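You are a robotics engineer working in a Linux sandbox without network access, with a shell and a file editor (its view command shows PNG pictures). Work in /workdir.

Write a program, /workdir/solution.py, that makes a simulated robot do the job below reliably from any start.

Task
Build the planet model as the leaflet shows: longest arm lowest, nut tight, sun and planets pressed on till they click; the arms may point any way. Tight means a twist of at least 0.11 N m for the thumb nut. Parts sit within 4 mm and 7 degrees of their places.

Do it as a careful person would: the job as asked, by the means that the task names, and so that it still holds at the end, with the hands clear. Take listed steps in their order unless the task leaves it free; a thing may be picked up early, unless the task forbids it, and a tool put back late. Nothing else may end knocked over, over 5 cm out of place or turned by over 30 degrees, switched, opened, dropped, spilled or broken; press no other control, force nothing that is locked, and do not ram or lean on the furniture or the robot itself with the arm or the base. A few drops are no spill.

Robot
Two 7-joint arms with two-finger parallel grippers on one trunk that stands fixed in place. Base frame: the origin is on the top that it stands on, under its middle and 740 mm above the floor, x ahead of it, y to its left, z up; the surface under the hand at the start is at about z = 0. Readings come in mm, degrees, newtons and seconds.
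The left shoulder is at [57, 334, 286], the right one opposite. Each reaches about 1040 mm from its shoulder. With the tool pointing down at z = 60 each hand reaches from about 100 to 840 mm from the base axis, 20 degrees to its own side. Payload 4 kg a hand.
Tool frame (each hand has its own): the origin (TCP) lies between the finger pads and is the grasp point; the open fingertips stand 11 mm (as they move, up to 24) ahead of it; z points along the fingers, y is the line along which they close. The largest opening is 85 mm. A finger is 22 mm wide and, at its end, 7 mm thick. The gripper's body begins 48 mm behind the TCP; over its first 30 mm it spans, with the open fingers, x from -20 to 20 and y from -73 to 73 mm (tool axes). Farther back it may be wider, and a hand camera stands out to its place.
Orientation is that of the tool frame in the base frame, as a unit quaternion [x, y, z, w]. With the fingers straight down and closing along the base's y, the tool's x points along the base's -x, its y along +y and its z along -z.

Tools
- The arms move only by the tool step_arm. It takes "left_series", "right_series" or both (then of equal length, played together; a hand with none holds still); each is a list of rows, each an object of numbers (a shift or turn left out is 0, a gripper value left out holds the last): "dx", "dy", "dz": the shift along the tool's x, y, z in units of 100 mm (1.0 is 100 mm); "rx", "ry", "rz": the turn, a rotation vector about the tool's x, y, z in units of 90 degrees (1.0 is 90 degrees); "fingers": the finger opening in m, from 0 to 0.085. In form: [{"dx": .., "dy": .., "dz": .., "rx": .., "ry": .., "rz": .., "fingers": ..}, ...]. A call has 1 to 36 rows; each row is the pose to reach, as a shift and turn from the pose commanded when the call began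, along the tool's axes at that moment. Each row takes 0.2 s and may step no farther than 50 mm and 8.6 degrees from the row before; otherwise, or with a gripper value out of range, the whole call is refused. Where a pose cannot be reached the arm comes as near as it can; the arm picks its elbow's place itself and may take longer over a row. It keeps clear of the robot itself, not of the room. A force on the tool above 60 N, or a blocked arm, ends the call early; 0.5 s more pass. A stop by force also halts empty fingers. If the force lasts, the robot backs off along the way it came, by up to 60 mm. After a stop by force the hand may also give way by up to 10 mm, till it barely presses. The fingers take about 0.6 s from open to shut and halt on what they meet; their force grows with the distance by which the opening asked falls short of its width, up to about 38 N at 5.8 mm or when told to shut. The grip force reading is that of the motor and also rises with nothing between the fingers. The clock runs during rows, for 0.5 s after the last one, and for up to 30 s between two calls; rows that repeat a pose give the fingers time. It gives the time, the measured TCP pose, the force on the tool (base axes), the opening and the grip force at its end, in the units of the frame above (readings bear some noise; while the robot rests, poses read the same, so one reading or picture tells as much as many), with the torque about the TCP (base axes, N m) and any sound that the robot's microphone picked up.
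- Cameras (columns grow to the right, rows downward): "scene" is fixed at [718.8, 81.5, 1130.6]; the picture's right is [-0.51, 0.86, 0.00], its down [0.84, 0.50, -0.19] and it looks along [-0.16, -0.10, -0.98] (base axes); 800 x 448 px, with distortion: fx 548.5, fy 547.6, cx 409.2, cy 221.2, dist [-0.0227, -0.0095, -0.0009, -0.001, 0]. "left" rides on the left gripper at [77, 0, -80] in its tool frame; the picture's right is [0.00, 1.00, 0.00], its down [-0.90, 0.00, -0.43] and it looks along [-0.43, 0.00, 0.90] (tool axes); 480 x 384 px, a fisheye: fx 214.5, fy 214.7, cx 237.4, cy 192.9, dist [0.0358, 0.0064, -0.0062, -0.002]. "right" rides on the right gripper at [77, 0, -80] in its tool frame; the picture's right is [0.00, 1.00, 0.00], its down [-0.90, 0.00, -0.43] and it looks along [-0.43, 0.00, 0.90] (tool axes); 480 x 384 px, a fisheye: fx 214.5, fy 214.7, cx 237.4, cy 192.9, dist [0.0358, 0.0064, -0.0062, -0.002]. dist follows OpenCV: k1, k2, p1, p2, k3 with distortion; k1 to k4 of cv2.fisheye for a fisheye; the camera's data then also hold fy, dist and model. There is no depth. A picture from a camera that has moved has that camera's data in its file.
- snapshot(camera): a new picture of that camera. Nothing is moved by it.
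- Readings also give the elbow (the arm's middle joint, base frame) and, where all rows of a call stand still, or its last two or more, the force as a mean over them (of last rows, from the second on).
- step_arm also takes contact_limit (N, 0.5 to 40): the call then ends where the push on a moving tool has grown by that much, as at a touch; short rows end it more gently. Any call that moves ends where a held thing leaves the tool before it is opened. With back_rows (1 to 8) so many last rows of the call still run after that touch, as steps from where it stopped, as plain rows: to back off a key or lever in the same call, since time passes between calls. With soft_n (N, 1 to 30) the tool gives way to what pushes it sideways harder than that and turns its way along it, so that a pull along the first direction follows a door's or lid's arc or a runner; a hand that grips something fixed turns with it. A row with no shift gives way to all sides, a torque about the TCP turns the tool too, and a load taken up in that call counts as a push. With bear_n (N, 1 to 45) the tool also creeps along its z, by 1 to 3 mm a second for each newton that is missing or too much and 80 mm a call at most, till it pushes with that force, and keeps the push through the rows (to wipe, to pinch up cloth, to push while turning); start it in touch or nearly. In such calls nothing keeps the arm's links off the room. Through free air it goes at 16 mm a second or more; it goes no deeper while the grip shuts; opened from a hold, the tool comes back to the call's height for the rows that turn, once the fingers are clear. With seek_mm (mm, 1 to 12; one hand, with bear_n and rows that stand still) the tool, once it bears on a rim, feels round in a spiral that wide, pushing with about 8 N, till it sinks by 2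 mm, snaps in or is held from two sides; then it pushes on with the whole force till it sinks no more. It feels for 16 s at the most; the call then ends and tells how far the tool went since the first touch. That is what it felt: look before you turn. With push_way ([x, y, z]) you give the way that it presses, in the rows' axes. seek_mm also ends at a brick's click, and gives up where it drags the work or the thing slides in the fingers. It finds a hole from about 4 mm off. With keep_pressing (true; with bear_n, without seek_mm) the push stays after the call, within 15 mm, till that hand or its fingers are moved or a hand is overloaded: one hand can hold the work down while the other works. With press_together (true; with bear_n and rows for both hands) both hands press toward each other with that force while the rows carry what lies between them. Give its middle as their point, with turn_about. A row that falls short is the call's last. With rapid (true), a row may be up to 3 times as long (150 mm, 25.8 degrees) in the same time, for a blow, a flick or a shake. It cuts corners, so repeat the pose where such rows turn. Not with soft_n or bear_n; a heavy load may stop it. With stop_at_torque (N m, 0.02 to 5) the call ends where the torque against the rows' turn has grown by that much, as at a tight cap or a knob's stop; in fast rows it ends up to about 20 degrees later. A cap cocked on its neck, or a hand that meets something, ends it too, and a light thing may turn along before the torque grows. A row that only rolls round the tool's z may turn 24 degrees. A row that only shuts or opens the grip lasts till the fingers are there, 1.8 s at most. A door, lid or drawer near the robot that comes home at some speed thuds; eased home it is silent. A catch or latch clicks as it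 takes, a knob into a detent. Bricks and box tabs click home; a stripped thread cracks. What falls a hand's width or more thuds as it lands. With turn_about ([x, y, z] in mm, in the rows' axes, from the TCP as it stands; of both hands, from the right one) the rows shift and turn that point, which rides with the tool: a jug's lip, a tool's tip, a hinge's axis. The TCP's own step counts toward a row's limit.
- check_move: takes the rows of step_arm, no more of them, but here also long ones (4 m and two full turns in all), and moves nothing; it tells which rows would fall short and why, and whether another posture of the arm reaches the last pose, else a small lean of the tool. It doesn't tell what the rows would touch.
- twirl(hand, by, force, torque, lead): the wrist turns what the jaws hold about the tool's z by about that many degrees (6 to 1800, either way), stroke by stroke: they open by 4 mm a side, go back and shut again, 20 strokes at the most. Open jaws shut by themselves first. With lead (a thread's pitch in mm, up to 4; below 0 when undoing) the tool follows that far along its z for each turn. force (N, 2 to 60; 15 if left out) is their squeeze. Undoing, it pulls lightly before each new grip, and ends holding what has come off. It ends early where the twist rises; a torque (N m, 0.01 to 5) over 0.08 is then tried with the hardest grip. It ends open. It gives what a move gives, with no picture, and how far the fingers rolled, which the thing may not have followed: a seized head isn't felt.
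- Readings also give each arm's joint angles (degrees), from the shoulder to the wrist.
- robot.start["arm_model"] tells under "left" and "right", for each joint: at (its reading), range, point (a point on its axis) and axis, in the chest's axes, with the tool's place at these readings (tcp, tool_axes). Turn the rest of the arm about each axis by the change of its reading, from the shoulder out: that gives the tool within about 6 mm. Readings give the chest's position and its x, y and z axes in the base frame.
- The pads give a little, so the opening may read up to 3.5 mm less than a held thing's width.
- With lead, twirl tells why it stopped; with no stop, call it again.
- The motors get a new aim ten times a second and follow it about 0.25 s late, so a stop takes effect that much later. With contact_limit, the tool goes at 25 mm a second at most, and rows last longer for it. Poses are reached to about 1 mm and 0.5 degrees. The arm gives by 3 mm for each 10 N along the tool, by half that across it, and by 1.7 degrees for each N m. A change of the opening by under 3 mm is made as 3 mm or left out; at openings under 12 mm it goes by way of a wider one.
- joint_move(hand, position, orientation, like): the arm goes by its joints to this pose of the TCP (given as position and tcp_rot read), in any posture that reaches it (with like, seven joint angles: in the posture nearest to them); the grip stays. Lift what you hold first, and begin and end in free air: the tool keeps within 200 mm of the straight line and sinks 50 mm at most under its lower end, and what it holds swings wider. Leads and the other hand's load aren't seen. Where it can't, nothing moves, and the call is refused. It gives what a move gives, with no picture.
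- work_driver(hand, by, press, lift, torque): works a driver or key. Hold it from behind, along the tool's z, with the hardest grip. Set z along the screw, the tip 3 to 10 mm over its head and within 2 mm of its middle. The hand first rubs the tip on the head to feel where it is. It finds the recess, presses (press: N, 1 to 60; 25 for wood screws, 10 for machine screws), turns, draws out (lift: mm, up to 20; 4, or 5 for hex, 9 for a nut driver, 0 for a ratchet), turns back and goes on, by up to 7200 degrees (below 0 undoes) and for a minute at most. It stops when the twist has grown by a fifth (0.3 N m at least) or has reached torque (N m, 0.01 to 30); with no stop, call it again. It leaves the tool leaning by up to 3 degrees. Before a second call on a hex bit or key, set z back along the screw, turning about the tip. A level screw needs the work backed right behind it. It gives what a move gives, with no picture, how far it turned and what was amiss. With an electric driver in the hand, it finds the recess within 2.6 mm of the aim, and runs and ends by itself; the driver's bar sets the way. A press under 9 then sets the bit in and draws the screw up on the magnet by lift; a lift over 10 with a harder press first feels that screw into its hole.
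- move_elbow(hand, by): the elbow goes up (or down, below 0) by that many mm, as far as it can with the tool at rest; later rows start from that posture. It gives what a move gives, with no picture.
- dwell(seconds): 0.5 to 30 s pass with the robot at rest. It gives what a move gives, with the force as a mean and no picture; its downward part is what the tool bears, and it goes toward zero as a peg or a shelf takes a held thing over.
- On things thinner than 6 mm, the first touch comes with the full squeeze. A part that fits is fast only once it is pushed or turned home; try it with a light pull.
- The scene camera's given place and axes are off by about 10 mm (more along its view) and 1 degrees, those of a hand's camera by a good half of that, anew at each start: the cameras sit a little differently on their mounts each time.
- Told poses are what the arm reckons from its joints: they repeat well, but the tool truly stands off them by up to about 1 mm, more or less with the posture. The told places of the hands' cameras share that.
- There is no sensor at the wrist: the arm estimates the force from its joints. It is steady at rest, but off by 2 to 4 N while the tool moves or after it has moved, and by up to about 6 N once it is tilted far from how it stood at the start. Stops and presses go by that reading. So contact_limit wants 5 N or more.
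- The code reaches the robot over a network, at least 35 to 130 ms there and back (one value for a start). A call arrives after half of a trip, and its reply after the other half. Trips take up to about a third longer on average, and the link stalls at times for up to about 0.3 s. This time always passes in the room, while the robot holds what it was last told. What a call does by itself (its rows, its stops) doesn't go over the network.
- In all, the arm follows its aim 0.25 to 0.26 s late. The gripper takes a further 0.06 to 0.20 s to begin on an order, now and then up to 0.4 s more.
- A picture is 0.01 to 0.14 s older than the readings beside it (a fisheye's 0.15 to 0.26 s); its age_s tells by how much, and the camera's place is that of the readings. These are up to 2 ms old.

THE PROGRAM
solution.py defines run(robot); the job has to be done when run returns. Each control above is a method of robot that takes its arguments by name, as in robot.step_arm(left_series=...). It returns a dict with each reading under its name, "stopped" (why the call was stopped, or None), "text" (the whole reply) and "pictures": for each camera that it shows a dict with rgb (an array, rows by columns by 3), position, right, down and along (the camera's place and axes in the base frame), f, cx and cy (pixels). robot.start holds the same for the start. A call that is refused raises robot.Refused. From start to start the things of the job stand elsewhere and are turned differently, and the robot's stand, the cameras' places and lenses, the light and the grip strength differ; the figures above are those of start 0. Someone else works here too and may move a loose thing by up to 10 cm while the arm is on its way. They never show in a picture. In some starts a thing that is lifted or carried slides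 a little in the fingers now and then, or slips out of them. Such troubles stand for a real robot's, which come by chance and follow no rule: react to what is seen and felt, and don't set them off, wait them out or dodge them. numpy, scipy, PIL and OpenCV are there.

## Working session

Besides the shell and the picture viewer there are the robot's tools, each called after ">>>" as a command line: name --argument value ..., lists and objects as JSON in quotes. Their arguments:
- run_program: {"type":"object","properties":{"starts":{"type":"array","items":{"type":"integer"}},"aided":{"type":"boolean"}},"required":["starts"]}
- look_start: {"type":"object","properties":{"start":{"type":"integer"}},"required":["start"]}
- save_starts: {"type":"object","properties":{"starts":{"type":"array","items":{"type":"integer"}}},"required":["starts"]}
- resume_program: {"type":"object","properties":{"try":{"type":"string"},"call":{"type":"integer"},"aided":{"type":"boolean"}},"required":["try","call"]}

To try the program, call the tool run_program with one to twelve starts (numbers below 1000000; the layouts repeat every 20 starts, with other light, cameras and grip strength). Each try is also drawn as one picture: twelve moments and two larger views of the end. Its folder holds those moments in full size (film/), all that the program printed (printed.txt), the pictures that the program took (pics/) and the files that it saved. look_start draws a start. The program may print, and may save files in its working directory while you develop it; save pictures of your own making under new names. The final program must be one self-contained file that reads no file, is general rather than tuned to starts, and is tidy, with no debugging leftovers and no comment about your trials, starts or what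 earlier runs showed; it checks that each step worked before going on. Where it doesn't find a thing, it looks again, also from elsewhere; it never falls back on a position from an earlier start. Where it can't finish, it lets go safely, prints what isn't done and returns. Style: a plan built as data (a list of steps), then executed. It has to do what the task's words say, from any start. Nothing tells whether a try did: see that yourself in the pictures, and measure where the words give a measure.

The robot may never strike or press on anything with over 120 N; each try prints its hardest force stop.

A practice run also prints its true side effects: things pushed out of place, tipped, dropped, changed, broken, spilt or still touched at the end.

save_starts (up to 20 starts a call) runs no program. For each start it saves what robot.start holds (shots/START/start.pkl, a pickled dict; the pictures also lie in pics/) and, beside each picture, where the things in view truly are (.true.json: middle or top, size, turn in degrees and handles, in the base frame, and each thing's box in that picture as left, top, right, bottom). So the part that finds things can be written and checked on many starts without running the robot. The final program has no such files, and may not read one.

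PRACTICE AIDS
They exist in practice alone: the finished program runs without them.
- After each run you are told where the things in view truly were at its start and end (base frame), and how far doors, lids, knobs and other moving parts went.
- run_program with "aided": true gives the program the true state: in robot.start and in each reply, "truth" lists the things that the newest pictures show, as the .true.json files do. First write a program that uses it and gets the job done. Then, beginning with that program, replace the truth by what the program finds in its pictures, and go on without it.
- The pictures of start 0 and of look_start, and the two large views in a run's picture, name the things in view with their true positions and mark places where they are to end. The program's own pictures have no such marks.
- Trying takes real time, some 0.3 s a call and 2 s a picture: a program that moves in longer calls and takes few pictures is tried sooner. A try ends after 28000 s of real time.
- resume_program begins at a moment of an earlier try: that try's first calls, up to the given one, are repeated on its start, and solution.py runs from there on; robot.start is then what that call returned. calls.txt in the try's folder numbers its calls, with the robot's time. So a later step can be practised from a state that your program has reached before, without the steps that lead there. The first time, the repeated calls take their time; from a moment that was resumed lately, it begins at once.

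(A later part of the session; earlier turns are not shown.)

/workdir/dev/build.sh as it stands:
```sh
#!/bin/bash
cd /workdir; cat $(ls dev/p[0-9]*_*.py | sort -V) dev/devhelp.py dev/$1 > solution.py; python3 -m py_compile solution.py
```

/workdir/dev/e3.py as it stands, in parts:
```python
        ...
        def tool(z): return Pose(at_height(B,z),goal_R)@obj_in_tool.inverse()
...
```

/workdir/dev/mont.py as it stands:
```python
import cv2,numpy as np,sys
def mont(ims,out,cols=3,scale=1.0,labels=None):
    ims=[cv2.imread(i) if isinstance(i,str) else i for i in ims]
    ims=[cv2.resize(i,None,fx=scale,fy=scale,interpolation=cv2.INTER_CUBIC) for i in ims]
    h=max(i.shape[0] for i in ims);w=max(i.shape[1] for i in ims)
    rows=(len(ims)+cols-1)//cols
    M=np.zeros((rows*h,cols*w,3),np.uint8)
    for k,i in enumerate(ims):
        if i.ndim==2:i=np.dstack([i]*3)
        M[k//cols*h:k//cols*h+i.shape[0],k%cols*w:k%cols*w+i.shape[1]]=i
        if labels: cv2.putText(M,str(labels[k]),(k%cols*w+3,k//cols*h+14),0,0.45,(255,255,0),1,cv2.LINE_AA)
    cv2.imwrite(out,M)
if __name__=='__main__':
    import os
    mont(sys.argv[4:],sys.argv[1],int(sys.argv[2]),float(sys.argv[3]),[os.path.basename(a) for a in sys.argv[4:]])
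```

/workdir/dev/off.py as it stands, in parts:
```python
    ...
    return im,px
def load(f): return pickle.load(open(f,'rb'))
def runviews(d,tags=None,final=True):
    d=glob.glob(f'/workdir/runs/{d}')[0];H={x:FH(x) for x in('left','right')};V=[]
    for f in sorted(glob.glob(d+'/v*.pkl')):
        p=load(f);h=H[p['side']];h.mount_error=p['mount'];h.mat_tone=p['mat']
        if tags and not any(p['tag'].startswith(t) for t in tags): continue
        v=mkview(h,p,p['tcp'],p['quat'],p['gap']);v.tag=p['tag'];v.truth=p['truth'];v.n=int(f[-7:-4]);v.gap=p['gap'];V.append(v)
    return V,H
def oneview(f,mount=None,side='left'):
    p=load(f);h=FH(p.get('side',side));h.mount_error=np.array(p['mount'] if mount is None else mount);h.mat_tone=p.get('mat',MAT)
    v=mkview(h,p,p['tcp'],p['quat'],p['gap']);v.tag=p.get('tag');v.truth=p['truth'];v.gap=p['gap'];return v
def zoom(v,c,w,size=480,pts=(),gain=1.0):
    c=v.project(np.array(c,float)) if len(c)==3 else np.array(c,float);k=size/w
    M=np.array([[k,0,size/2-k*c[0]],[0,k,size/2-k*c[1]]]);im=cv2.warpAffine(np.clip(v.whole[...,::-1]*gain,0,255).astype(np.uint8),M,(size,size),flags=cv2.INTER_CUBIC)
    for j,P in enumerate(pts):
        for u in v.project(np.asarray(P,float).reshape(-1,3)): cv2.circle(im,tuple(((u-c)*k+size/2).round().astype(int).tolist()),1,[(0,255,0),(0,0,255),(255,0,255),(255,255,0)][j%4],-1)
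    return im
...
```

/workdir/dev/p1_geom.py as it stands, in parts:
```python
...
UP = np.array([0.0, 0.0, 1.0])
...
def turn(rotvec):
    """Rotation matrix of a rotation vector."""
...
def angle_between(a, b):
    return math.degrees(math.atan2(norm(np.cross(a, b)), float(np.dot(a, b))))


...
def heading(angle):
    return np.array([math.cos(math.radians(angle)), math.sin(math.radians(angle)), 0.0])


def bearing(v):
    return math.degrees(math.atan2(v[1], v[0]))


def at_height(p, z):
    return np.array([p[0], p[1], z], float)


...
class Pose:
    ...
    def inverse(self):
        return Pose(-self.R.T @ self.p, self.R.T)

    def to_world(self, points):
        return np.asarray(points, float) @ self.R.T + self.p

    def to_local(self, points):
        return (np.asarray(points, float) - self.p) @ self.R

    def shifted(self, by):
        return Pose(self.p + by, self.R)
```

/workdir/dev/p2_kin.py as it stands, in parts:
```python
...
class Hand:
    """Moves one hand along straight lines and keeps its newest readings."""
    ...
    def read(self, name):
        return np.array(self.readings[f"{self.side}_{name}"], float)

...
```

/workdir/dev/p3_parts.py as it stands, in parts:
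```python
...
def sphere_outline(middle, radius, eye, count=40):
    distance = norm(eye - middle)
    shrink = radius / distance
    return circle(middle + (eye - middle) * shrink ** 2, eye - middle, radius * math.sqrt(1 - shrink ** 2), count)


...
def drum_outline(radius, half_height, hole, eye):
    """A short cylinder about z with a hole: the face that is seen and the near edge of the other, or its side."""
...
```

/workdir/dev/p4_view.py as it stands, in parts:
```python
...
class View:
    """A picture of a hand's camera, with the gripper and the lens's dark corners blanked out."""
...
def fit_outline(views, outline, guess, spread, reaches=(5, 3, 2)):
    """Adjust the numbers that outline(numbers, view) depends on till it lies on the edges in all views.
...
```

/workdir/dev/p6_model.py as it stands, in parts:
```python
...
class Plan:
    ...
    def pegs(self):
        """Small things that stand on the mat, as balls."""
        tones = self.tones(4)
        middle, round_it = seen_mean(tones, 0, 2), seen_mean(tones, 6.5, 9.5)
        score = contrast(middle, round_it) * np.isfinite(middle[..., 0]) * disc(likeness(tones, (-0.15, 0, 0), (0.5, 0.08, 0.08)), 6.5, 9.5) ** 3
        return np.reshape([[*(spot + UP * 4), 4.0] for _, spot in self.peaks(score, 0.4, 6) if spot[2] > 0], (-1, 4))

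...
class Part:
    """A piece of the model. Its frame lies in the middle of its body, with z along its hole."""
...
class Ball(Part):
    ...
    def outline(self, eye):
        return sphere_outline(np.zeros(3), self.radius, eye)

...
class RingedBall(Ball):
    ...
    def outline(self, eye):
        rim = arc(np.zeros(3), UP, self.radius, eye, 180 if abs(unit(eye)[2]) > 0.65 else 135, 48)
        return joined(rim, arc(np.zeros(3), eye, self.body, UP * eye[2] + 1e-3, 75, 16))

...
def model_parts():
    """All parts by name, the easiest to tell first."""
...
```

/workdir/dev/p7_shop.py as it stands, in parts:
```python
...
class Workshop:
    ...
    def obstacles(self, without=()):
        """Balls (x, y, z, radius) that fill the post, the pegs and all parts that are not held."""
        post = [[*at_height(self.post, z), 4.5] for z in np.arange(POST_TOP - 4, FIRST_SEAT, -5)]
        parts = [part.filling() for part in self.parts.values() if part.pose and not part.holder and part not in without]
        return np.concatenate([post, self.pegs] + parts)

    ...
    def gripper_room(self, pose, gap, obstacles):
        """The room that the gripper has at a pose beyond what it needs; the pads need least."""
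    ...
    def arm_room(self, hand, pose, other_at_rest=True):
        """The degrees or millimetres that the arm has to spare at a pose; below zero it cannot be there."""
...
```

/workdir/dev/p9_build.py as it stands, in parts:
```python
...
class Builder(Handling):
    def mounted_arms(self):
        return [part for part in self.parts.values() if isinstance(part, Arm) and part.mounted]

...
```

```bash
cd /workdir/dev; df -h /workdir | tail -1; du -sh ../runs; head -8 ../runs/023_start2/calls.txt | cut -c1-200
cat > devhelp.py <<'E'

import pickle, time, os, sys, traceback, json
np.set_printoptions(suppress=True,linewidth=250,precision=2)
def say(r):
    return [l[:100] for l in r['text'].split('\n') if not l.startswith(('left_','right_','chest','t:','truth')) and 'joints allow' not in l]
def st(H,r=None):
    return f"p={H.pose.p} F={H.read('ft_force')} gap={H.gap} {say(r) if r else ''}"
LOG=open('log.txt','w',buffering=1);DEV={'n':0,'t':0,'tag':'','calls':0,'keys':set(),'truth':{}}
def log(*a): print(f"{DEV['t']:.0f}",*a,file=LOG)
_call=Hand.call
def call(self,control,**k):
    DEV['calls']+=1
    r=_call(self,control,**k);DEV['t']=r.get('t',DEV['t']);DEV['reply']=r
    if set(r)-DEV['keys']: log('    keys',set(r)-DEV['keys']);DEV['keys']|=set(r)
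    for t in r.get('truth') or []:
        n=t['name']
        if 'arm' in n: n={236:'Neptune',212:'Uranus',181:'Saturn',147:'Jupiter',123:'Mars',104:'Earth',85:'Venus',67:'Mercury'}.get(round(t['size'][0]),'?')+' arm'
        elif 'ball' in n: n=n.split()[1].capitalize()
        elif 'collar' in n: n='collar'
        DEV['truth'][n]=t
    if control not in('snapshot','dwell'):
        log('      #%d'%DEV['calls'],self.side[0],control[:5],{a[:7]:(len(b) if isinstance(b,list) else b) for a,b in k.items() if a!='hand'},st(self,r),self.read('joint angles').round().astype(int))
    return r
Hand.call=call
_init=View.__init__
def init(self,hand,picture):
    _init(self,hand,picture);self.n=DEV['n'];DEV['n']+=1
    pic=dict(picture);pic.update(rgb=cv2.imencode('.png',np.asarray(picture['rgb']))[1],side=hand.side,tcp=hand.pose.p,quat=hand.read('tcp_rot'),gap=hand.gap,truth=DEV.get('reply',{}).get('truth'),mount=hand.mount_error,mat=hand.mat_tone,tag=DEV['tag'])
    b=DEV.get('b')
    if b: pic['parts']={n:(p.pose and (p.pose.p,p.pose.R),p.holder and p.holder.side,p.grip and (p.grip.p,p.grip.R),p.mounted) for n,p in b.parts.items()};pic['post']=b.post
    pickle.dump(pic,open(f'v{self.n:03d}.pkl','wb'));log('     view',self.n)
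View.__init__=init
def brief(x):
    if isinstance(x,Pose): return f"<{x.p.round(1)} tilt{angle_between(x.R[:,2],UP):.0f}@{bearing(x.R[:,2]):.0f} x@{bearing(x.R[:,0]):.0f}>"
    if isinstance(x,Part): return x.name
    if isinstance(x,Hand): return x.side
    if isinstance(x,View): return 'v%d'%x.n
    if isinstance(x,(list,tuple)): return '['+' '.join(map(brief,x[:5]))+']'
    if isinstance(x,(float,np.floating)): return '%.2f'%x
    if callable(x): return ''
    return str(x)
def tru(p):
    t=DEV['truth'].get(p.name)
    if not t: return ''
    c=np.array(t['centre'])
    if isinstance(p,Arm): c=c-(t['size'][0]/2-25)*heading(t['yaw'])-UP*(t['size'][2]/2-4.5)
    return f"true{c.round(1)} tilt{t['tilt']} yaw{t['yaw']}"
def traced(cls,name,after=None,tag=False):
    f=getattr(cls,name)
    def g(self,*a,**k):
        t0=time.process_time()
        if tag: DEV['tag']=name+' '+' '.join(brief(x) for x in a[:1]);log(' >',DEV['tag'])
        r=f(self,*a,**k)
        log('  =',name,brief(self) if isinstance(self,Part) else '',*[brief(x) for x in a[:2] if not isinstance(x,(Plan,np.ndarray))],'->',brief(r),after(self,*a) if after else '',f'({time.process_time()-t0:.1f}s)')
        return r
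    setattr(cls,name,g)
traced(Handling,'locate',lambda s,p:brief(p.pose)+tru(p),True)
traced(Handling,'choose_grasp');traced(Handling,'search_for',None,True)
traced(Handling,'pick',lambda s,p:brief(p.grip)+str(p.width),True)
traced(Handling,'inspect_socket',lambda s,p:brief(p.grip),True);traced(Handling,'set_down',lambda s,p:brief(p.pose),True)
traced(Part,'fit_in_hand',lambda s,v:brief(s.grip));traced(Ball,'find_socket',lambda s,*a:brief(s.dark))
traced(Builder,'measure_post',lambda s,v:brief(s.post));traced(Builder,'measure_arms',lambda s:[round(bearing(a.pose.R[:,0])) for a in s.mounted_arms()],True)
traced(Builder,'best_goal');traced(Builder,'thread_on',None,True);traced(Builder,'confirm',lambda s,p,h:brief(s.note)+tru(p),True)
traced(Builder,'aim_ball',lambda s,*a:brief(s.note),True)
_search=Part.search
def search(self,plan):
    notes=[];f=self.fit
    def fit(v,p):
        r=f(v,p);notes.append('%.2f'%r[1]);return r
    c=self.candidates
    def cand(plan):
        r=c(plan);notes.append('scores '+' '.join('%.2f'%x[0] for x in r[:3])+' q');return r
    self.fit,self.candidates=fit,cand
    try: r=_search(self,plan)
    finally: del self.fit,self.candidates
    log('   search',self.name,*notes,brief(r));return r
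Part.search=search
def save_state(b,name):
    robot=b.robot;b.robot=None
    for h in b.hands: h.robot=None
    class P(pickle.Pickler):
        def persistent_id(s,o): return o.__name__ if isinstance(o,type) and globals().get(o.__name__) is o and o.__module__==__name__ else None
    with open(name,'wb') as f: P(f).dump(b)
    b.robot=robot
    for h in b.hands: h.robot=robot
def load_state(robot,name):
    class U(pickle.Unpickler):
        def persistent_load(s,n): return globals()[n]
    b=U(open(name,'rb')).load();b.robot=robot;fresh=model_parts()
    for h in b.hands: h.robot=robot
    for n,p in b.parts.items():
        for k,v in vars(fresh[n]).items():
            if k not in('pose','last_seen','holder','grip','width','mounted','not_at','poor_grips'): setattr(p,k,v)
    return b
_carry=carry_out
def carry_out(b,action,part):
    DEV['b']=b;k=[i for i,s in enumerate(PLAN) if s[1].__name__==action.__name__ and s[2]==part.name][0]
    save_state(b,f'state{k}.pkl');log('STEP',k,PLAN[k][0],'after call',DEV['calls'])
    return _carry(b,action,part)
_print=print
def print(*a,**k):
    if 'file' not in k: log('PRINT',*a);a=(f"{DEV['t']:.0f}",)+a
    _print(*a,**k)
_run=run
def run(robot):
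    try:
        if robot.start.get('t',0)>5: resume(robot)
        else: _run(robot)
    except BaseException:
        log(traceback.format_exc());raise
    print('end',DEV['calls'],'calls',DEV['n'],'views')
def resume(robot):
    d,k,last=json.load(open('/workdir/dev/resume.json'));b=load_state(robot,f'/workdir/runs/{d}/state{k}.pkl')
    for words,action,name in PLAN[k:last+1]:
        if not carry_out(b,action,b.parts[name]): print('not done',words);break
E
echo > e0.py; ./build.sh e0.py; python3 - <<'E'
s=open('/workdir/dev/off.py').read()
s=s.replace("def load(f): return pickle.load(open(f,'rb'))","""def load(f):
    p=pickle.load(open(f,'rb'))
    if isinstance(p,dict) and 'rgb' in p and np.ndim(p['rgb'])<3: p['rgb']=cv2.imdecode(p['rgb'],1)
    return p
def state(d,k):
    class U(pickle.Unpickler):
        def persistent_load(s,n): return globals()[n]
    return U(open(glob.glob(f'/workdir/runs/{d}*/state{k}.pkl')[0],'rb')).load()
def V(d,n):
    f=glob.glob(f'/workdir/runs/{d}*/v{n:03d}.pkl')[0];v=oneview(f);v.n=n;p=load(f);v.post=p.get('post');v.parts=model_parts()
    for k,(pose,holder,grip,mounted) in p.get('parts',{}).items():
        q=v.parts[k];q.pose=pose and Pose(*pose);q.holder=holder;q.grip=grip and Pose(*grip);q.mounted=mounted
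    return v
view=V""")
open('/workdir/dev/off.py','w').write(s)
E
```

```text
/dev/vda        252G  2.3G   79G   3% /
795M	../runs
1 8.3 s joint_move
2 8.4 s snapshot
3 16.4 s joint_move
4 16.5 s snapshot
5 20.6 s step_arm
6 23.4 s step_arm
7 23.5 s snapshot
8 24.8 s dwell
```

>>> run_program --starts '[0]' --aided true

```text
start 0: the program ran to its end; ended at 940 s after 586 calls; force stops 0; side effects: mercury is still touched; picture: runs/024_start0/film.png
truly, at the start (base frame, mm): planet model base middle [480.0, -20.0, 74.0], turned 90.0 degrees; planet arm middle [379.0, -285.0, 52.0], turned 90.0 degrees; planet arm middle [437.0, -251.0, 47.0], turned -90.0 degrees; planet arm middle [458.0, -476.0, 43.0], turned -88.0 degrees; planet arm middle [553.0, -219.0, 38.0], turned -90.0 degrees; planet arm middle [611.0, -341.0, 34.0], turned 90.0 degrees; planet arm middle [367.0, 196.0, 29.0], turned 126.0 degrees; planet arm middle [355.0, 361.0, 25.0], turned -177.0 degrees; planet arm middle [660.0, -85.0, 18.0], turned 75.0 degrees; brass collar middle [521.0, 395.0, 10.0], turned -6.0 degrees; model neptune ball middle [408.0, 306.0, 18.0], turned 17.0 degrees; model uranus ball middle [580.0, 107.0, 18.0], turned -58.0 degrees; model saturn ball middle [466.0, 228.0, 20.0], turned 94.0 degrees; model jupiter ball middle [640.0, 140.0, 23.0], turned -119.0 degrees; model mars ball middle [309.0, -83.0, 7.0], turned 132.0 degrees; model earth ball middle [367.0, -100.0, 17.0], turned 157.0 degrees
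truly, at the end (base frame, mm): planet model base middle [480.0, -20.0, 74.0], turned 90.0 degrees; planet arm middle [509.0, 68.0, 72.0], turned 72.0 degrees; planet arm middle [461.0, -98.0, 76.0], turned -104.0 degrees; planet arm middle [425.0, 15.0, 81.0], turned 148.0 degrees; planet arm middle [495.0, -66.0, 85.0], turned -72.0 degrees; planet arm middle [444.0, -15.0, 90.0], turned 171.0 degrees; planet arm middle [476.0, 6.0, 94.0], turned 97.0 degrees; planet arm middle [497.0, -23.0, 99.0], turned -11.0 degrees; planet arm middle [474.0, -26.0, 103.0], turned -136.0 degrees; brass collar middle [480.0, -20.0, 106.0], turned 169.0 degrees; model neptune ball middle [408.0, 306.0, 18.0], turned 17.0 degrees; model uranus ball middle [580.0, 107.0, 18.0], turned -58.0 degrees; model saturn ball middle [477.0, 286.0, 20.0], turned 97.0 degrees; model jupiter ball middle [640.0, 140.0, 23.0], turned -119.0 degrees; model mars ball middle [309.0, -83.0, 7.0], turned 132.0 degrees; model earth ball middle [367.0, -100.0, 17.0], turned 157.0 degrees
912   again: the left hand did not get there: stopped in row 13 (left hand): the arm was blocked (upper arm on something outside); the commanded pose is now the measured one
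916   again: the left hand did not get there: stopped in row 3 (left hand): the arm was blocked (upper arm on something outside); the commanded pose is now the measured one
920   again: the left hand did not get there: stopped in row 2 (left hand): the arm was blocked (upper arm on something outside); the commanded pose is now the measured one
925   again: the left hand did not get there: stopped in row 2 (left hand): the arm was blocked (upper arm on something outside); the commanded pose is now the measured one
929   again: the left hand did not get there: stopped in row 2 (left hand): the arm was blocked (upper arm on something outside); the commanded pose is now the measured one
933   again: the left hand did not get there: stopped in row 2 (left hand): the arm was blocked (upper arm on something outside); the commanded pose is now the measured one
936 not done: press Mercury on
940 end 586 calls 110 views
```

```bash
cd /workdir/runs/024_start0; grep -v "^[0-9]* *\(#\|view\)" log.txt | cut -c1-190 | sed -n '20,48p;140,330p' | grep -v "choose_grasp\| > " | cut -c1-170
```

```text
109    search Earth scores 0.93 0.25 0.22 q 0.80 <[ 367.  -100.1   18.2] tilt0@-42 x@-0>
109    search Venus scores 0.92 0.53 0.48 q 0.98 <[596.8 301.3  17.3] tilt0@-3 x@-0>
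109    search collar scores 0.43 0.31 0.28 q 0.66 0.00 <[520.8 394.2   9.2] tilt91@-95 x@-4>
109    search nut scores 0.51 q 0.69 <[629.6 360.7  13.9] tilt5@-161 x@-1>
109    search Mercury scores 0.86 0.49 0.44 q 0.76 <[521.3 231.5  13.5] tilt0@99 x@0>
109 STEP 0 put the Neptune arm on the post after call 80
144    search Neptune arm scores 0.55 q 0.77 <[ 379.2 -377.8   12.1] tilt1@-104 x@90>
144   = locate  Neptune arm -> [v28 v29] <[ 379.2 -377.8   12.1] tilt1@-104 x@90>true[ 379.  -378.    12.5] tilt0 yaw90.0 (0.6s)
154   = pick  Neptune arm -> None <[69.6 -0.3 20.6] tilt180@124 x@180>12.0 (0.8s)
155   = fit_in_hand Neptune arm [v31] -> 0.80 <[69.4 -0.2 21.6] tilt178@8 x@180> (0.0s)
155   = best_goal  Neptune arm [[45.71 <[480.1 -19.8  32.6] tilt0@0 x@0>] [33.92 <[480.1 -19.8  32.6] tilt0@0 x@4>] [28.59 <[480.1 -19.8  32.6] tilt0@0 x@32>] [39.80 <[48
164   = set_down  Neptune arm -> None <[ 375.  -282.5   12.8] tilt0@-70 x@99> (0.2s)
169    search Neptune arm scores 0.63 q 0.75 <[ 375.6 -282.5   12.4] tilt1@-47 x@99>
169   = locate  Neptune arm -> [v32 v33] <[ 375.6 -282.5   12.4] tilt1@-47 x@99>true[ 375.5 -282.9   12.5] tilt0 yaw99.0 (0.5s)
181   = pick  Neptune arm -> None <[44.8  0.4 20.5] tilt180@98 x@180>12.0 (0.7s)
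182   = fit_in_hand Neptune arm [v35] -> 0.81 <[45.3  0.3 21.2] tilt179@52 x@-180> (0.0s)
182   = best_goal  Neptune arm [[45.71 <[480.1 -19.8  32.6] tilt0@0 x@0>] [33.92 <[480.1 -19.8  32.6] tilt0@0 x@4>] [28.59 <[480.1 -19.8  32.6] tilt0@0 x@32>] [39.80 <[48
195   = set_down  Neptune arm -> None <[ 475.7 -207.9   12. ] tilt1@115 x@-74> (0.3s)
424 STEP 5 put the Earth arm on the post after call 326
435    search Earth arm scores 0.86 q 0.76 <[382.5 173.3  12.4] tilt0@-55 x@125>
435   = locate  Earth arm -> [v70 v71] <[382.5 173.3  12.4] tilt0@-55 x@125>true[382.9 174.2  12.5] tilt0 yaw126.0 (0.4s)
447   = pick  Earth arm -> None <[44.8  0.2 20.6] tilt180@-152 x@180>12.0 (0.5s)
448   = fit_in_hand Earth arm [v73] -> 0.69 <[43.9 -0.2 21.8] tilt178@6 x@178> (0.0s)
448   = best_goal  Earth arm [[89.72 <[480.  -19.8  78. ] tilt0@0 x@0>] [89.23 <[480.  -19.8  78. ] tilt0@0 x@4>] [87.26 <[480.  -19.8  78. ] tilt0@0 x@8>] [86.00 <[480. 
452   = fit_in_hand Earth arm [v74] -> 0.75 <[44.2 -0.1 21.2] tilt178@11 x@177> (0.0s)
452   = measure_post  [v74] -> 0.59 [479.59 -20.23   0.  ] (0.0s)
459   = thread_on  Earth arm <[480.  -19.8  78. ] tilt0@0 x@100> -> None  (0.2s)
465   = confirm  Earth arm left -> None [0.99 1.00]true[479.3 -20.8  77.5] tilt0 yaw97.0 (0.0s)
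465 STEP 6 put the Venus arm on the post after call 360
484    search Venus arm scores 0.81 q 0.81 <[371.9 361.4  12.5] tilt1@3 x@-178>
484   = locate  Venus arm -> [v76 v77] <[371.9 361.4  12.5] tilt1@3 x@-178>true[372.5 361.9  13. ] tilt0 yaw-177.0 (0.4s)
497   = pick  Venus arm -> None <[-0.2 -0.  17.1] tilt179@-52 x@30>48.0 (0.6s)
498   = fit_in_hand Venus arm [v79] -> 0.80 <[-1.9 -0.4 18.3] tilt178@-32 x@30> (0.0s)
498   = best_goal  Venus arm [[91.23 <[479.6 -20.2  87.2] tilt0@0 x@0>] [90.81 <[479.6 -20.2  87.2] tilt0@0 x@4>] [90.41 <[479.6 -20.2  87.2] tilt0@0 x@8>] [90.04 <[479.6
506   = fit_in_hand Venus arm [v80] -> 0.81 <[-2.  -0.  18.1] tilt179@35 x@29> (0.0s)
506   = measure_post  [v80] -> 0.27 [479.32 -20.27   0.  ] (0.0s)
510     keys {'stopped in row 4 (left hand)'}
517     keys {'the left tool went since the first touch'}
517   = thread_on  Venus arm <[479.6 -20.2  87.2] tilt0@0 x@-12> -> None  (0.2s)
522   = confirm  Venus arm left -> None [0.96 1.00]true[480.8 -19.7  87. ] tilt0 yaw-11.0 (0.0s)
522 STEP 7 put the Mercury arm on the post after call 396
533    search Mercury arm scores 0.42 0.41 0.32 q 0.77 0.79 <[656.  -93.1  10.4] tilt15@-6 x@75>
533   = locate  Mercury arm -> [v82 v83] <[656.  -93.1  10.4] tilt15@-6 x@75>true[657.8 -93.2  10.5] tilt16 yaw75.0 (0.7s)
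545   = pick  Mercury arm -> None <[ 0.4  0.  16.8] tilt172@78 x@-0>50.7 (0.8s)
546   = fit_in_hand Mercury arm [v85] -> 0.87 <[-1.4 -0.2 17.1] tilt173@69 x@0> (0.0s)
546   = best_goal  Mercury arm [[29.23 <[479.3 -20.3  96.2] tilt0@0 x@0>] [30.95 <[479.3 -20.3  96.2] tilt0@0 x@4>] [32.98 <[479.3 -20.3  96.2] tilt0@0 x@8>] [35.24 <[479
555   = fit_in_hand Mercury arm [v86] -> 0.74 <[-1.4 -0.3 17.9] tilt172@62 x@0> (0.0s)
555   = measure_post  [v86] -> 1.03 [480.3  -19.96   0.  ] (0.0s)
562   = thread_on  Mercury arm <[479.3 -20.3  96.2] tilt0@0 x@-136> -> None  (0.2s)
567   = confirm  Mercury arm right -> None [0.44 1.00]true[480.1 -20.1  95.5] tilt0 yaw-136.0 (0.0s)
567 STEP 8 put the collar on the post after call 429
578    search collar scores 0.38 q 0.70 <[521.5 394.2  10.8] tilt91@-95 x@-5>
578   = locate  collar -> [v88 v89] <[521.5 394.2  10.8] tilt91@-95 x@-5>true[521. 395.  10.] tilt90 yaw-6.0 (0.5s)
593   = pick  collar -> None <[-3.9  0.  20.3] tilt132@180 x@93>20.4 (0.7s)
594   = fit_in_hand collar [v91] -> 0.67 <[-4.  -0.  20.2] tilt132@180 x@93> (0.0s)
594   = best_goal  collar [[-11.20 <[480.3 -20.  124.8] tilt0@0 x@0>] [-12.03 <[480.3 -20.  124.8] tilt0@0 x@10>] [-12.87 <[480.3 -20.  124.8] tilt0@0 x@20>] [-13.70 <[48
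603   = set_down  collar -> None <[574.6 342.2  15.1] tilt16@-133 x@-48> (0.1s)
609    search collar scores 0.95 q 0.84 <[577.1 345.   14.4] tilt1@-55 x@4>
609   = locate  collar -> [v92 v93] <[577.1 345.   14.4] tilt1@-55 x@4>true[577. 346.  14.] tilt180 yaw-107.0 (0.5s)
620   = pick  collar -> None <[-0.2 -0.  19.3] tilt179@99 x@55>21.3 (0.8s)
621   = fit_in_hand collar [v95] -> 0.88 <[-0.7 -0.  18.9] tilt179@138 x@55> (0.0s)
621   = best_goal  collar [[-7.92 <[480.3 -20.  124.8] tilt0@0 x@0>] [-8.76 <[480.3 -20.  124.8] tilt0@0 x@10>] [-9.59 <[480.3 -20.  124.8] tilt0@0 x@20>] [-10.42 <[480.3
626   = fit_in_hand collar [v96] -> 0.70 <[-0.9  0.  19.2] tilt179@97 x@55> (0.0s)
626   = measure_post  [v96] -> 0.94 [479.51 -20.47   0.  ] (0.0s)
631   = thread_on  collar <[480.3 -20.  124.8] tilt0@0 x@-90> -> None  (0.1s)
636   = confirm  collar left -> None [0.62 1.00]true[480. -20. 106.] tilt180 yaw169.0 (0.0s)
636 STEP 9 put the nut on the post after call 487
642    search nut scores 0.50 0.27 q 0.61 <[628.7 360.1  13.9] tilt5@32 x@-6>
642   = locate  nut -> [v98 v99] <[628.7 360.1  13.9] tilt5@32 x@-6> (0.5s)
655   = pick  nut -> None <[-0.6 -0.  19.1] tilt176@0 x@51>27.3 (0.7s)
656   = fit_in_hand nut [v101] -> 0.82 <[-0.7  0.  19.3] tilt178@-1 x@51> (0.0s)
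656   = best_goal  nut [[-7.55 <[479.5 -20.5 124.8] tilt0@0 x@0>] [-8.38 <[479.5 -20.5 124.8] tilt0@0 x@10>] [-9.21 <[479.5 -20.5 124.8] tilt0@0 x@20>] [-10.05 <[479.5 -2
662   = fit_in_hand nut [v102] -> 0.74 <[-1.  -0.  19.7] tilt178@-2 x@51> (0.0s)
662   = measure_post  [v102] -> 0.22 [479.56 -20.25   0.  ] (0.0s)
667     keys {'stopped in row 7 (left hand)'}
667   = thread_on  nut <[479.5 -20.5 124.8] tilt0@0 x@-90> -> None  (0.1s)
672   = confirm  nut left -> None [0.81 1.00] (0.0s)
672 STEP 10 tighten the nut after call 522
681   = measure_post  [v104] -> 0.97 [480.26 -19.59   0.  ] (0.0s)
739     keys {'fingers rolled', 'strokes'}
882   = measure_post  [v105 v106] -> 0.26 [480.13 -19.82   0.  ] (0.0s)
882   = measure_arms  -> None [72, -104, 148, -72, 171, 97, -10, -136] (0.2s)
882 STEP 11 press Mercury on after call 546
895    search Mercury scores 0.90 0.38 0.34 q 0.75 <[521.2 229.9  15.2] tilt0@-21 x@-0>
895   = find_socket Mercury [v107 v108] -> None 0.16 (0.0s)
895   = locate  Mercury -> [v107 v108] <[521.2 229.9  15.2] tilt0@99 x@0> (0.4s)
908   = pick  Mercury -> None <[-0.4 -0.  18.6] tilt180@-161 x@-15>14.7 (0.6s)
912     keys {'stops so far', 'the left upper arm leant on something, up to 35 N', 'stopped in row 13 (left hand)'}
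912 PRINT   again: the left hand did not get there: stopped in row 13 (left hand): the arm was blocked (upper arm on something outside); the commanded pose is now the mea
916     keys {'stopped in row 3 (left hand)', 'the left upper arm leant on something, up to 24 N'}
916 PRINT   again: the left hand did not get there: stopped in row 3 (left hand): the arm was blocked (upper arm on something outside); the commanded pose is now the meas
918     keys {'the left upper arm leant on something, up to 7 N'}
920     keys {'the left upper arm leant on something, up to 5 N'}
920     keys {'stopped in row 2 (left hand)', 'the left upper arm leant on something, up to 65 N', 'hardest press of base, trunk or arm so far'}
920 PRINT   again: the left hand did not get there: stopped in row 2 (left hand): the arm was blocked (upper arm on something outside); the commanded pose is now the meas
922     keys {'the left upper arm leant on something, up to 27 N'}
925     keys {'the left upper arm leant on something, up to 63 N'}
925 PRINT   again: the left hand did not get there: stopped in row 2 (left hand): the arm was blocked (upper arm on something outside); the commanded pose is now the meas
926     keys {'the left upper arm leant on something, up to 18 N'}
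928     keys {'the left upper arm leant on something, up to 10 N'}
929     keys {'the left upper arm leant on something, up to 80 N'}
929 PRINT   again: the left hand did not get there: stopped in row 2 (left hand): the arm was blocked (upper arm on something outside); the commanded pose is now the meas
930     keys {'the left upper arm leant on something, up to 19 N'}
933     keys {'the left upper arm leant on something, up to 61 N'}
933 PRINT   again: the left hand did not get there: stopped in row 2 (left hand): the arm was blocked (upper arm on something outside); the commanded pose is now the meas
934     keys {'the left upper arm leant on something, up to 13 N'}
936     keys {'the left upper arm leant on something, up to 8 N'}
936 PRINT not done: press Mercury on
940     keys {'the left upper arm leant on something, up to 15 N'}
940 PRINT end 586 calls 110 views
```

View /workdir/runs/024_start0/film.png

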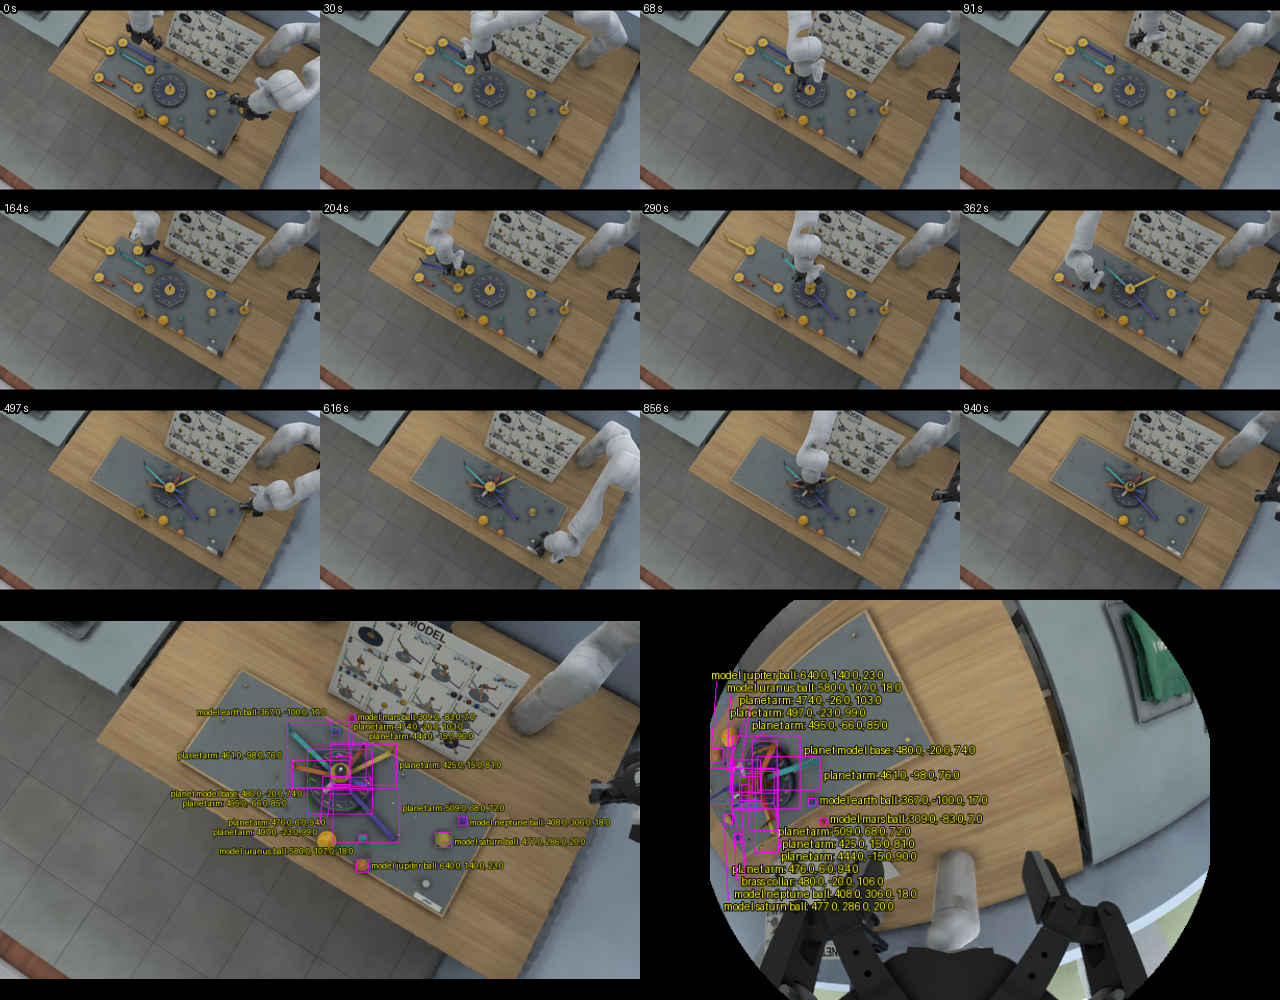

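```bash
cd /workdir/runs/024_start0; grep -A14 "^908   = pick" log.txt | cut -c1-230 | grep "#"; grep -B6 "^908   = pick" log.txt | cut -c1-200 | grep "#" | tail -2; grep "twirl" log.txt | cut -c1-260; grep "Neptune arm" log.txt | grep "pick \|best_goal" | sed 's/\[\[.*\]\]//' | cut -c1-150
cd /workdir/dev; cat > t.py <<'E'
exec(open('off.py').read())
last=None
for n in range(26,110):
    v=view('024',n)
    for t in v.truth or []:
        if 'saturn' in t['name'] and t['centre']!=last: print(n,v.tag,t['centre'],v.tool.p.round());last=t['centre']
b=state('024',0);a=b.parts['Neptune arm'];v=view('024',35);a.holder=b.hands[1];a.grip=v.parts['Neptune arm'].grip;a.width=12
print(b.pegs.round())
print(b.room.walls,b.room.bench.p,bearing(b.room.bench.R[:,0]),b.room.table)
for ang in (0,72,100):
    goal=Pose(at_height(b.post,a.seat),turn(UP*ang));pose=goal@a.grip.inverse()
    print([round(b.gripper_room(pose.shifted(UP*h),22,b.obstacles()),1) for h in np.linspace(0,117,4)],b.arm_room(a.holder,pose))
E
python3 t.py
```

```text
912       #568 l step_ {'left_se': 17} p=[470.9 114.5 241.8] F=[0.6 0.8 0.9] gap=14.7 ['the left upper arm leant on something, up to 35 N', 'stops so far: 1', 'stopped in row 13 (left hand): the arm was blocked (upper arm on somet
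916       #571 l step_ {'left_se': 6} p=[469.5 108.5 251. ] F=[0.9 0.7 1.8] gap=14.7 ['the left upper arm leant on something, up to 24 N', 'stops so far: 2', 'stopped in row 3 (left hand): the arm was blocked (upper arm on somethi
920       #574 l step_ {'left_se': 5} p=[465.   98.9 261. ] F=[1.2 0.9 1.8] gap=14.7 ['the left upper arm leant on something, up to 65 N', 'hardest press of base, trunk or arm so far: 65 N', 'stops so far: 3', 'stopped in row 2 (l
908       #566 l step_ {'left_se': 1} p=[521.6 229.6  33.7] F=[-1.3  1.6 -0.5] gap=14.7 [] [  2  44 -15 100  17  38 -12]
908       #567 l step_ {'left_se': 1} p=[521.6 229.2  78.8] F=[-0.5  0.3 -1. ] gap=14.7 [] [  1  39 -17  98  15  44 -10]
739       #536 r twirl {'by': 720, 'lead': 1.0, 'torque': 0.2} p=[480.  -19.6 145.1] F=[ 0.9  0.5 -0.8] gap=41.7 ['fingers rolled: 720.0', 'strokes: 5'] [  61   42   43   86  -31   64 -155]
797       #537 r twirl {'by': 720, 'lead': 1.0, 'torque': 0.2} p=[480.5 -20.  142.9] F=[ 0.   0.5 -1.4] gap=41.7 ['fingers rolled: 720.0', 'strokes: 5'] [  58   41   39   86  -28   62 -157]
856       #538 r twirl {'by': 720, 'lead': 1.0, 'torque': 0.2} p=[480.  -20.4 140.8] F=[ 0.7 -0.3 -1.1] gap=41.7 ['fingers rolled: 720.0', 'strokes: 5'] [  58   41   38   87  -28   61 -158]
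876       #539 r twirl {'by': 720, 'lead': 1.0, 'torque': 0.2} p=[480.  -20.2 140.8] F=[ 0.1  0.6 -2.3] gap=42.0 ['fingers rolled: 2.0', 'strokes: 2', 'stopped: the twist at the wrist rose to the torque asked for'] [ 32  38  -7  86   5  57 -13]
109  > pick Neptune arm
154   = pick  Neptune arm -> None <[69.6 -0.3 20.6] tilt180@124 x@180>12.0 (0.8s)
155   = best_goal  Neptune arm  -> None  (0.1s)
164  > pick Neptune arm
181   = pick  Neptune arm -> None <[44.8  0.4 20.5] tilt180@98 x@180>12.0 (0.7s)
182   = best_goal  Neptune arm  -> None  (0.1s)
195  > pick Neptune arm
212   = pick  Neptune arm -> None <[45.2  0.2 20.4] tilt179@-89 x@-180>12.0 (0.7s)
213   = best_goal  Neptune arm  -> None  (0.1s)
220  > pick Neptune arm
237   = pick  Neptune arm -> None <[44.9  0.2 21.1] tilt179@23 x@180>12.0 (0.6s)
238   = best_goal  Neptune arm  -> <[480.1 -19.8  32.6] tilt0@0 x@72>  (0.0s)
26  [466.0, 228.0, 20.0] [ 284. -471.  206.]
108 locate Mercury [477.0, 286.0, 20.0] [455. 250.  95.]
[[ 614. -101.   12.    4.]
 [ 605.  139.   12.    4.]
 [ 380.  259.   12.    4.]
 [ 380.  115.   12.    4.]
 [ 596.  274.   12.    4.]
 [ 495. -378.   12.    4.]
 [ 531.  198.   12.    4.]
 [ 629.  330.   12.    4.]
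 [ 531.  130.   12.    4.]]
(np.float64(-630.0), np.float64(625.0)) [493.86077881 -19.76223755   0.        ] 0.0 [[-575.  -630. ]
 [ 222.5  625. ]]
[np.float64(-2.1), np.float64(14.6), np.float64(20.6), np.float64(31.4)] 21.028615223529442
[np.float64(-2.1), np.float64(14.6), np.float64(20.6), np.float64(31.4)] 21.683562418930194
[np.float64(-2.1), np.float64(14.6), np.float64(20.6), np.float64(31.4)] 17.862560732987333
```

```bash
cd /workdir/runs/024_start0; grep "#56[89]\|#57[0-9]" log.txt | sed 's/\[.the left.*\] \[/ [/' | cut -c1-150; python3 - <<'E'
import re
for side in 'lr':
    out=[]
    for l in open('log.txt'):
        m=re.search(r'#(\d+) (\w) (\w+) (\{.*?\}).*\[([ \-\d]+)\]$',l.strip())
        if m and m[2]==side:
            q=list(map(int,m[5].split()));n=re.search(r"se': (\d+)",m[4]);n=int(n[1]) if n else -1
            if n<0 or n>7: out.append(f"{n}:{q[2]}/{q[6]}")
    print(side,' '.join(out))
E
grep "under\|ja=" /workdir/runs/016_start0/printed.txt | head -5 | cut -c1-300; grep -n "tool_axes(90,90)" -B6 -A8 /workdir/runs/016_start0/solution.py | cut -c1-200 | tail -22
```

```text
912       #568 l step_ {'left_se': 17} p=[470.9 114.5 241.8] F=[0.6 0.8 0.9] gap=14.7  [-47  52 -72 108  -8  38  63]
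916       #571 l step_ {'left_se': 6} p=[469.5 108.5 251. ] F=[0.9 0.7 1.8] gap=14.7  [-48  54 -74 108  -8  38  66]
920       #574 l step_ {'left_se': 5} p=[465.   98.9 261. ] F=[1.2 0.9 1.8] gap=14.7  [-48  54 -76 109  -7  37  68]
925       #577 l step_ {'left_se': 5} p=[461.8  93.1 268.1] F=[0.2 0.2 0. ] gap=14.7  [-48  54 -77 109  -7  36  69]
l -1:-3/0 9:0/-73 9:-17/-20 10:-35/58 10:-22/0 10:-22/8 10:-30/31 18:-28/29 32:38/-129 20:-5/-8 20:-49/110 26:-15/-66 16:-16/-66 15:9/0 9:10/-77 8:39/-118 13:-7/-32 17:-20/-15 9:-3/-35 16:-21/-12 12:8/0 10:4/-90 13:-6/-46 17:-72/63 17:-52/3
r -1:-3/0 -1:20/-1 -1:-13/67 -1:6/16 -1:5/3 -1:4/-10 -1:2/2 -1:22/-63 -1:20/-65 -1:-1/-1 -1:8/4 -1:15/8 -1:9/-1 -1:34/2 -1:27/13 -1:44/-57 -1:44/-56 -1:41/-54 -1:38/-49 -1:33/-44 -1:33/-45 -1:33/-45 -1:33/-45 -1:33/-45 -1:33/-45 -1:42/-54 -1:37/-63 -1:34/-60 -1:34/-61 -1:34/-61 -1:43/-68 -1:45/-64 -1:44/-63 -1:42/-59 -1:37/-54 -1:38/-55 -1:37/-55 -1:33/-51 -1:32/-50 -1:33/-51 -1:33/-51 -1:33/-51 -1:33/-51 -1:42/-59 -1:8/107 -1:8/106 -1:8/106 -1:8/106 -1:10/106 -1:11/104 -1:12/106 -1:10/105 -1:10/105 -1:10/105 -1:10/105 -1:10/105 -1:8/106 -1:9/105 -1:8/105 -1:8/106 -1:9/105 -1:11/105 -1:10/105 -1:10/105 -1:10/105 -1:10/105 -1:10/104 -1:12/104 -1:10/106 -1:11/106 -1:10/105 -1:10/106 -1:10/105 -1:10/106 -1:9/106 -1:9/106 -1:9/105 -1:9/106 -1:8/106 -1:8/106 -1:11/106 -1:60/-119 -1:60/-120 -1:60/-120 -1:60/-120 -1:60/-120 -1:55/-116 -1:55/-116 -1:55/-116 -1:57/-118 -1:14/85 -1:12/82 -1:14/83 -1:12/84 -1:12/84 -1:12/84 -1:12/84 -1:11/85 -1:10/85 -1:10/85 -1:10/85 -1:11/84 -1:11/85 -1:12/82 -1:16/52 -1:16/52 -1:15/53 -1:16/52 -1:15/53 -1:13/56 -1:13/56 -1:13/56 -1:14/55 -1:16/120 -1:16/126 -1:15/123 -1:14/123 -1:13/124 -1:14/124 -1:14/123 -1:12/124 -1:12/124 -1:12/124 -1:12/124 -1:13/126 -1:13/126 -1:15/123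 -1:41/-52 -1:41/-53 -1:41/-53 -1:41/-53 -1:41/-53 -1:41/-53 -1:36/-49 -1:36/-49 -1:36/-49 -1:38/-51 -1:10/85 -1:-2/124 -1:11/84 -1:10/84 -1:10/85 -1:9/85 -1:10/84 -1:9/85 -1:10/85 -1:10/85 -1:10/84 -1:5/82 -1:5/82 -1:5/83 -1:5/82 -1:3/83 -1:3/83 -1:3/83 -1:5/83 -1:51/-56 -1:50/-63 -1:49/-59 -1:47/-57 -1:46/-57 -1:46/-56 -1:46/-56 -1:46/-57 -1:46/-57 -1:46/-57 -1:49/-58 -1:38/-32 -1:36/-32 -1:37/-32 -1:37/-32 -1:36/-31 -1:36/-31 -1:32/-29 -1:32/-29 -1:32/-29 -1:34/-31 -1:62/-11 -1:28/72 -1:18/114 -1:26/65 -1:25/65 -1:25/65 -1:25/65 -1:25/65 -1:26/66 -1:26/66 -1:26/66 -1:26/65 -1:69/-132 -1:68/-132 -1:68/-132 -1:68/-133 -1:68/-132 -1:67/-130 -1:67/-130 -1:67/-130 -1:69/-132 -1:69/-25 -1:26/14 -1:26/14 -1:26/14 -1:25/14 -1:25/14 -1:25/14 -1:25/14 -1:25/14 -1:25/14 -1:24/14 -1:43/-155 -1:39/-157 -1:38/-158 -1:-7/-13 -1:-7/-13 -1:-10/3 -1:-11/-12 -1:20/-1
277-def run(robot):
278-    L,R=hands(robot)
279-    B=np.array([480,-20,0.])
280-    def up(H,z=215): return Pose(at_height(H.pose.p,max(z,H.pose.p[2])),H.pose.R)
281-    H=L
282-    H.move(up(H,200),Pose([480,200,260],tool_axes(0)))
283:    V=Pose([450,60,280],tool_axes(90,90))
284-    R.move(Pose([450,-100,300],tool_axes(90,45)),V);print(st(R),R.read('joint angles'))
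285-    def ball(H,tag,c,d,yaw=0,grip=None):
286-        t=Pose([c[0],c[1],c[2]+(grip or 1.5)+tip(d)],tool_axes(yaw));H.move(Pose(at_height(t.p,200),t.R),t.shifted(UP*40),gap=d+18);shot(H,tag+'_pre');H.settle(t,.4);r=H.fingers(0);print(tag,'grip
287-        H.move(up(H,200));shot(H,tag+'_held')
288-        s=Pose(V.to_world([62,0,-15+20+d/2]),tool_axes(-90,80))
289-        H.move(Pose([450,220,340],tool_axes(-90,40)),s.shifted([0,60,0]),s);print(st(H),H.read('joint angles'));shot(R,tag+'_under');shot(H,tag+'_own')
290-        H.move(s.shifted([0,60,0]),Pose([450,220,340],tool_axes(-90,40)),Pose(at_height(t.p,200),t.R),g.shifted(UP*5));H.feel(g.shifted(-UP),6);H.fingers(d+12);H.move(up(H,200))
291-    ball(L,'merc',[519,230.5,8],15)
```

```bash
cd /workdir/dev; cat > t.py <<'E'
exec(open('off.py').read())
L=open('/workdir/runs/024_start0/log.txt').read()
import re
ims=[]
for m in re.finditer(r'= locate  (.*?) -> \[v(\d+) v(\d+)\]',L):
    n=m[1];vs=[view('024',int(m[2])),view('024',int(m[3])),view('024',int(m[3])+1)];p=vs[2].parts[n];pose=p.pose
    def out(x,v):
        P=Pose(pose.p+x[:3],turn([x[3],x[4],0])@pose.R);e=pose.to_local(v.eye)
        o=drum_outline(p.radius+x[5],p.half_height+x[7],p.hole+x[6],e) if p.hole else sphere_outline(np.zeros(3),p.radius+x[5],e)
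        return P.to_world(o[0]),o[1]@P.R.T
    try: x,q=fit_outline(vs,out,np.zeros(8),(3,3,3,3,3,1,1,1),(3,2,1.5));print(n,x.round(2),round(q,2),(pose.p+x[:3]).round(1))
    except Exception as e: print(n,e)
for k,n in ((35,'Neptune arm'),(74,'Earth arm'),(80,'Venus arm'),(86,'Mercury arm'),(96,'collar'),(102,'nut')):
    v=view('024',k);p=v.parts[n];P=v.tool@p.grip;ims.append(zoom(v,P.p,150 if 'arm' in n else 70,430,[P.to_world(p.outline(P.to_local(v.eye))[0])],1.3))
mont(ims,'/tmp/a.png',3)
E
python3 t.py
```

```text
Neptune arm [ 0.18 -0.17  2.19  0.7   0.29 -0.27  0.05 -1.49] 0.9 [ 379.4 -378.    14.3]
Neptune arm [ 0.06 -0.11  2.49  0.93  0.23 -0.34 -0.27 -1.88] 0.91 [ 375.7 -282.6   14.9]
Neptune arm [ 0.02  0.12  2.34  0.19  0.04 -0.22 -0.06 -1.89] 0.91 [ 474.9 -207.4   15. ]
Neptune arm [-0.01  0.06  2.57  0.31  0.31 -0.18 -0.16 -2.27] 0.93 [ 474.4 -206.6   15.2]
Uranus arm [ 0.04  0.14  2.87  0.02  0.34 -0.26  0.2  -2.39] 0.93 [ 436.8 -170.    15.1]
Saturn arm [ 0.06  0.11  2.76  0.53  0.31 -0.28 -0.09 -2.28] 0.9 [ 454.7 -410.9   15.2]
Jupiter arm [-0.01  0.1   2.64  0.78  0.41 -0.23  0.09 -2.42] 0.92 [ 553.  -170.2   15.2]
Mars arm [ 0.15 -0.14  1.86  1.25 -0.53 -0.34 -0.01 -1.48] 0.86 [ 611.3 -378.1   14.2]
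Earth arm [ 0.1  -0.05  2.28  0.62  0.69 -0.38  0.05 -1.58] 0.89 [382.6 173.3  14.7]
Venus arm [-0.02  0.09  0.44  0.6  -1.29 -0.16 -0.08 -0.44] 0.83 [371.9 361.5  12.9]
Mercury arm [ 0.01  0.01  0.98 -0.99  0.52 -0.07 -0.4  -0.4 ] 0.84 [656.  -93.1  11.4]
collar [-0.12 -0.29 -1.8   0.72 -0.02 -0.35  0.   -0.01] 0.79 [521.4 393.9   9. ]
collar [ 0.13 -0.09  0.26 -0.54 -0.12 -0.04  0.2  -0.06] 0.83 [577.2 344.9  14.6]
nut [ 0.   -0.04  0.13  0.93 -1.1   0.13  0.28 -0.37] 0.67 [628.8 360.   14. ]
Mercury [ 0.02 -0.01 -0.06 -0.    0.   -0.13  0.    0.  ] 0.71 [521.2 229.9  15.2]
```

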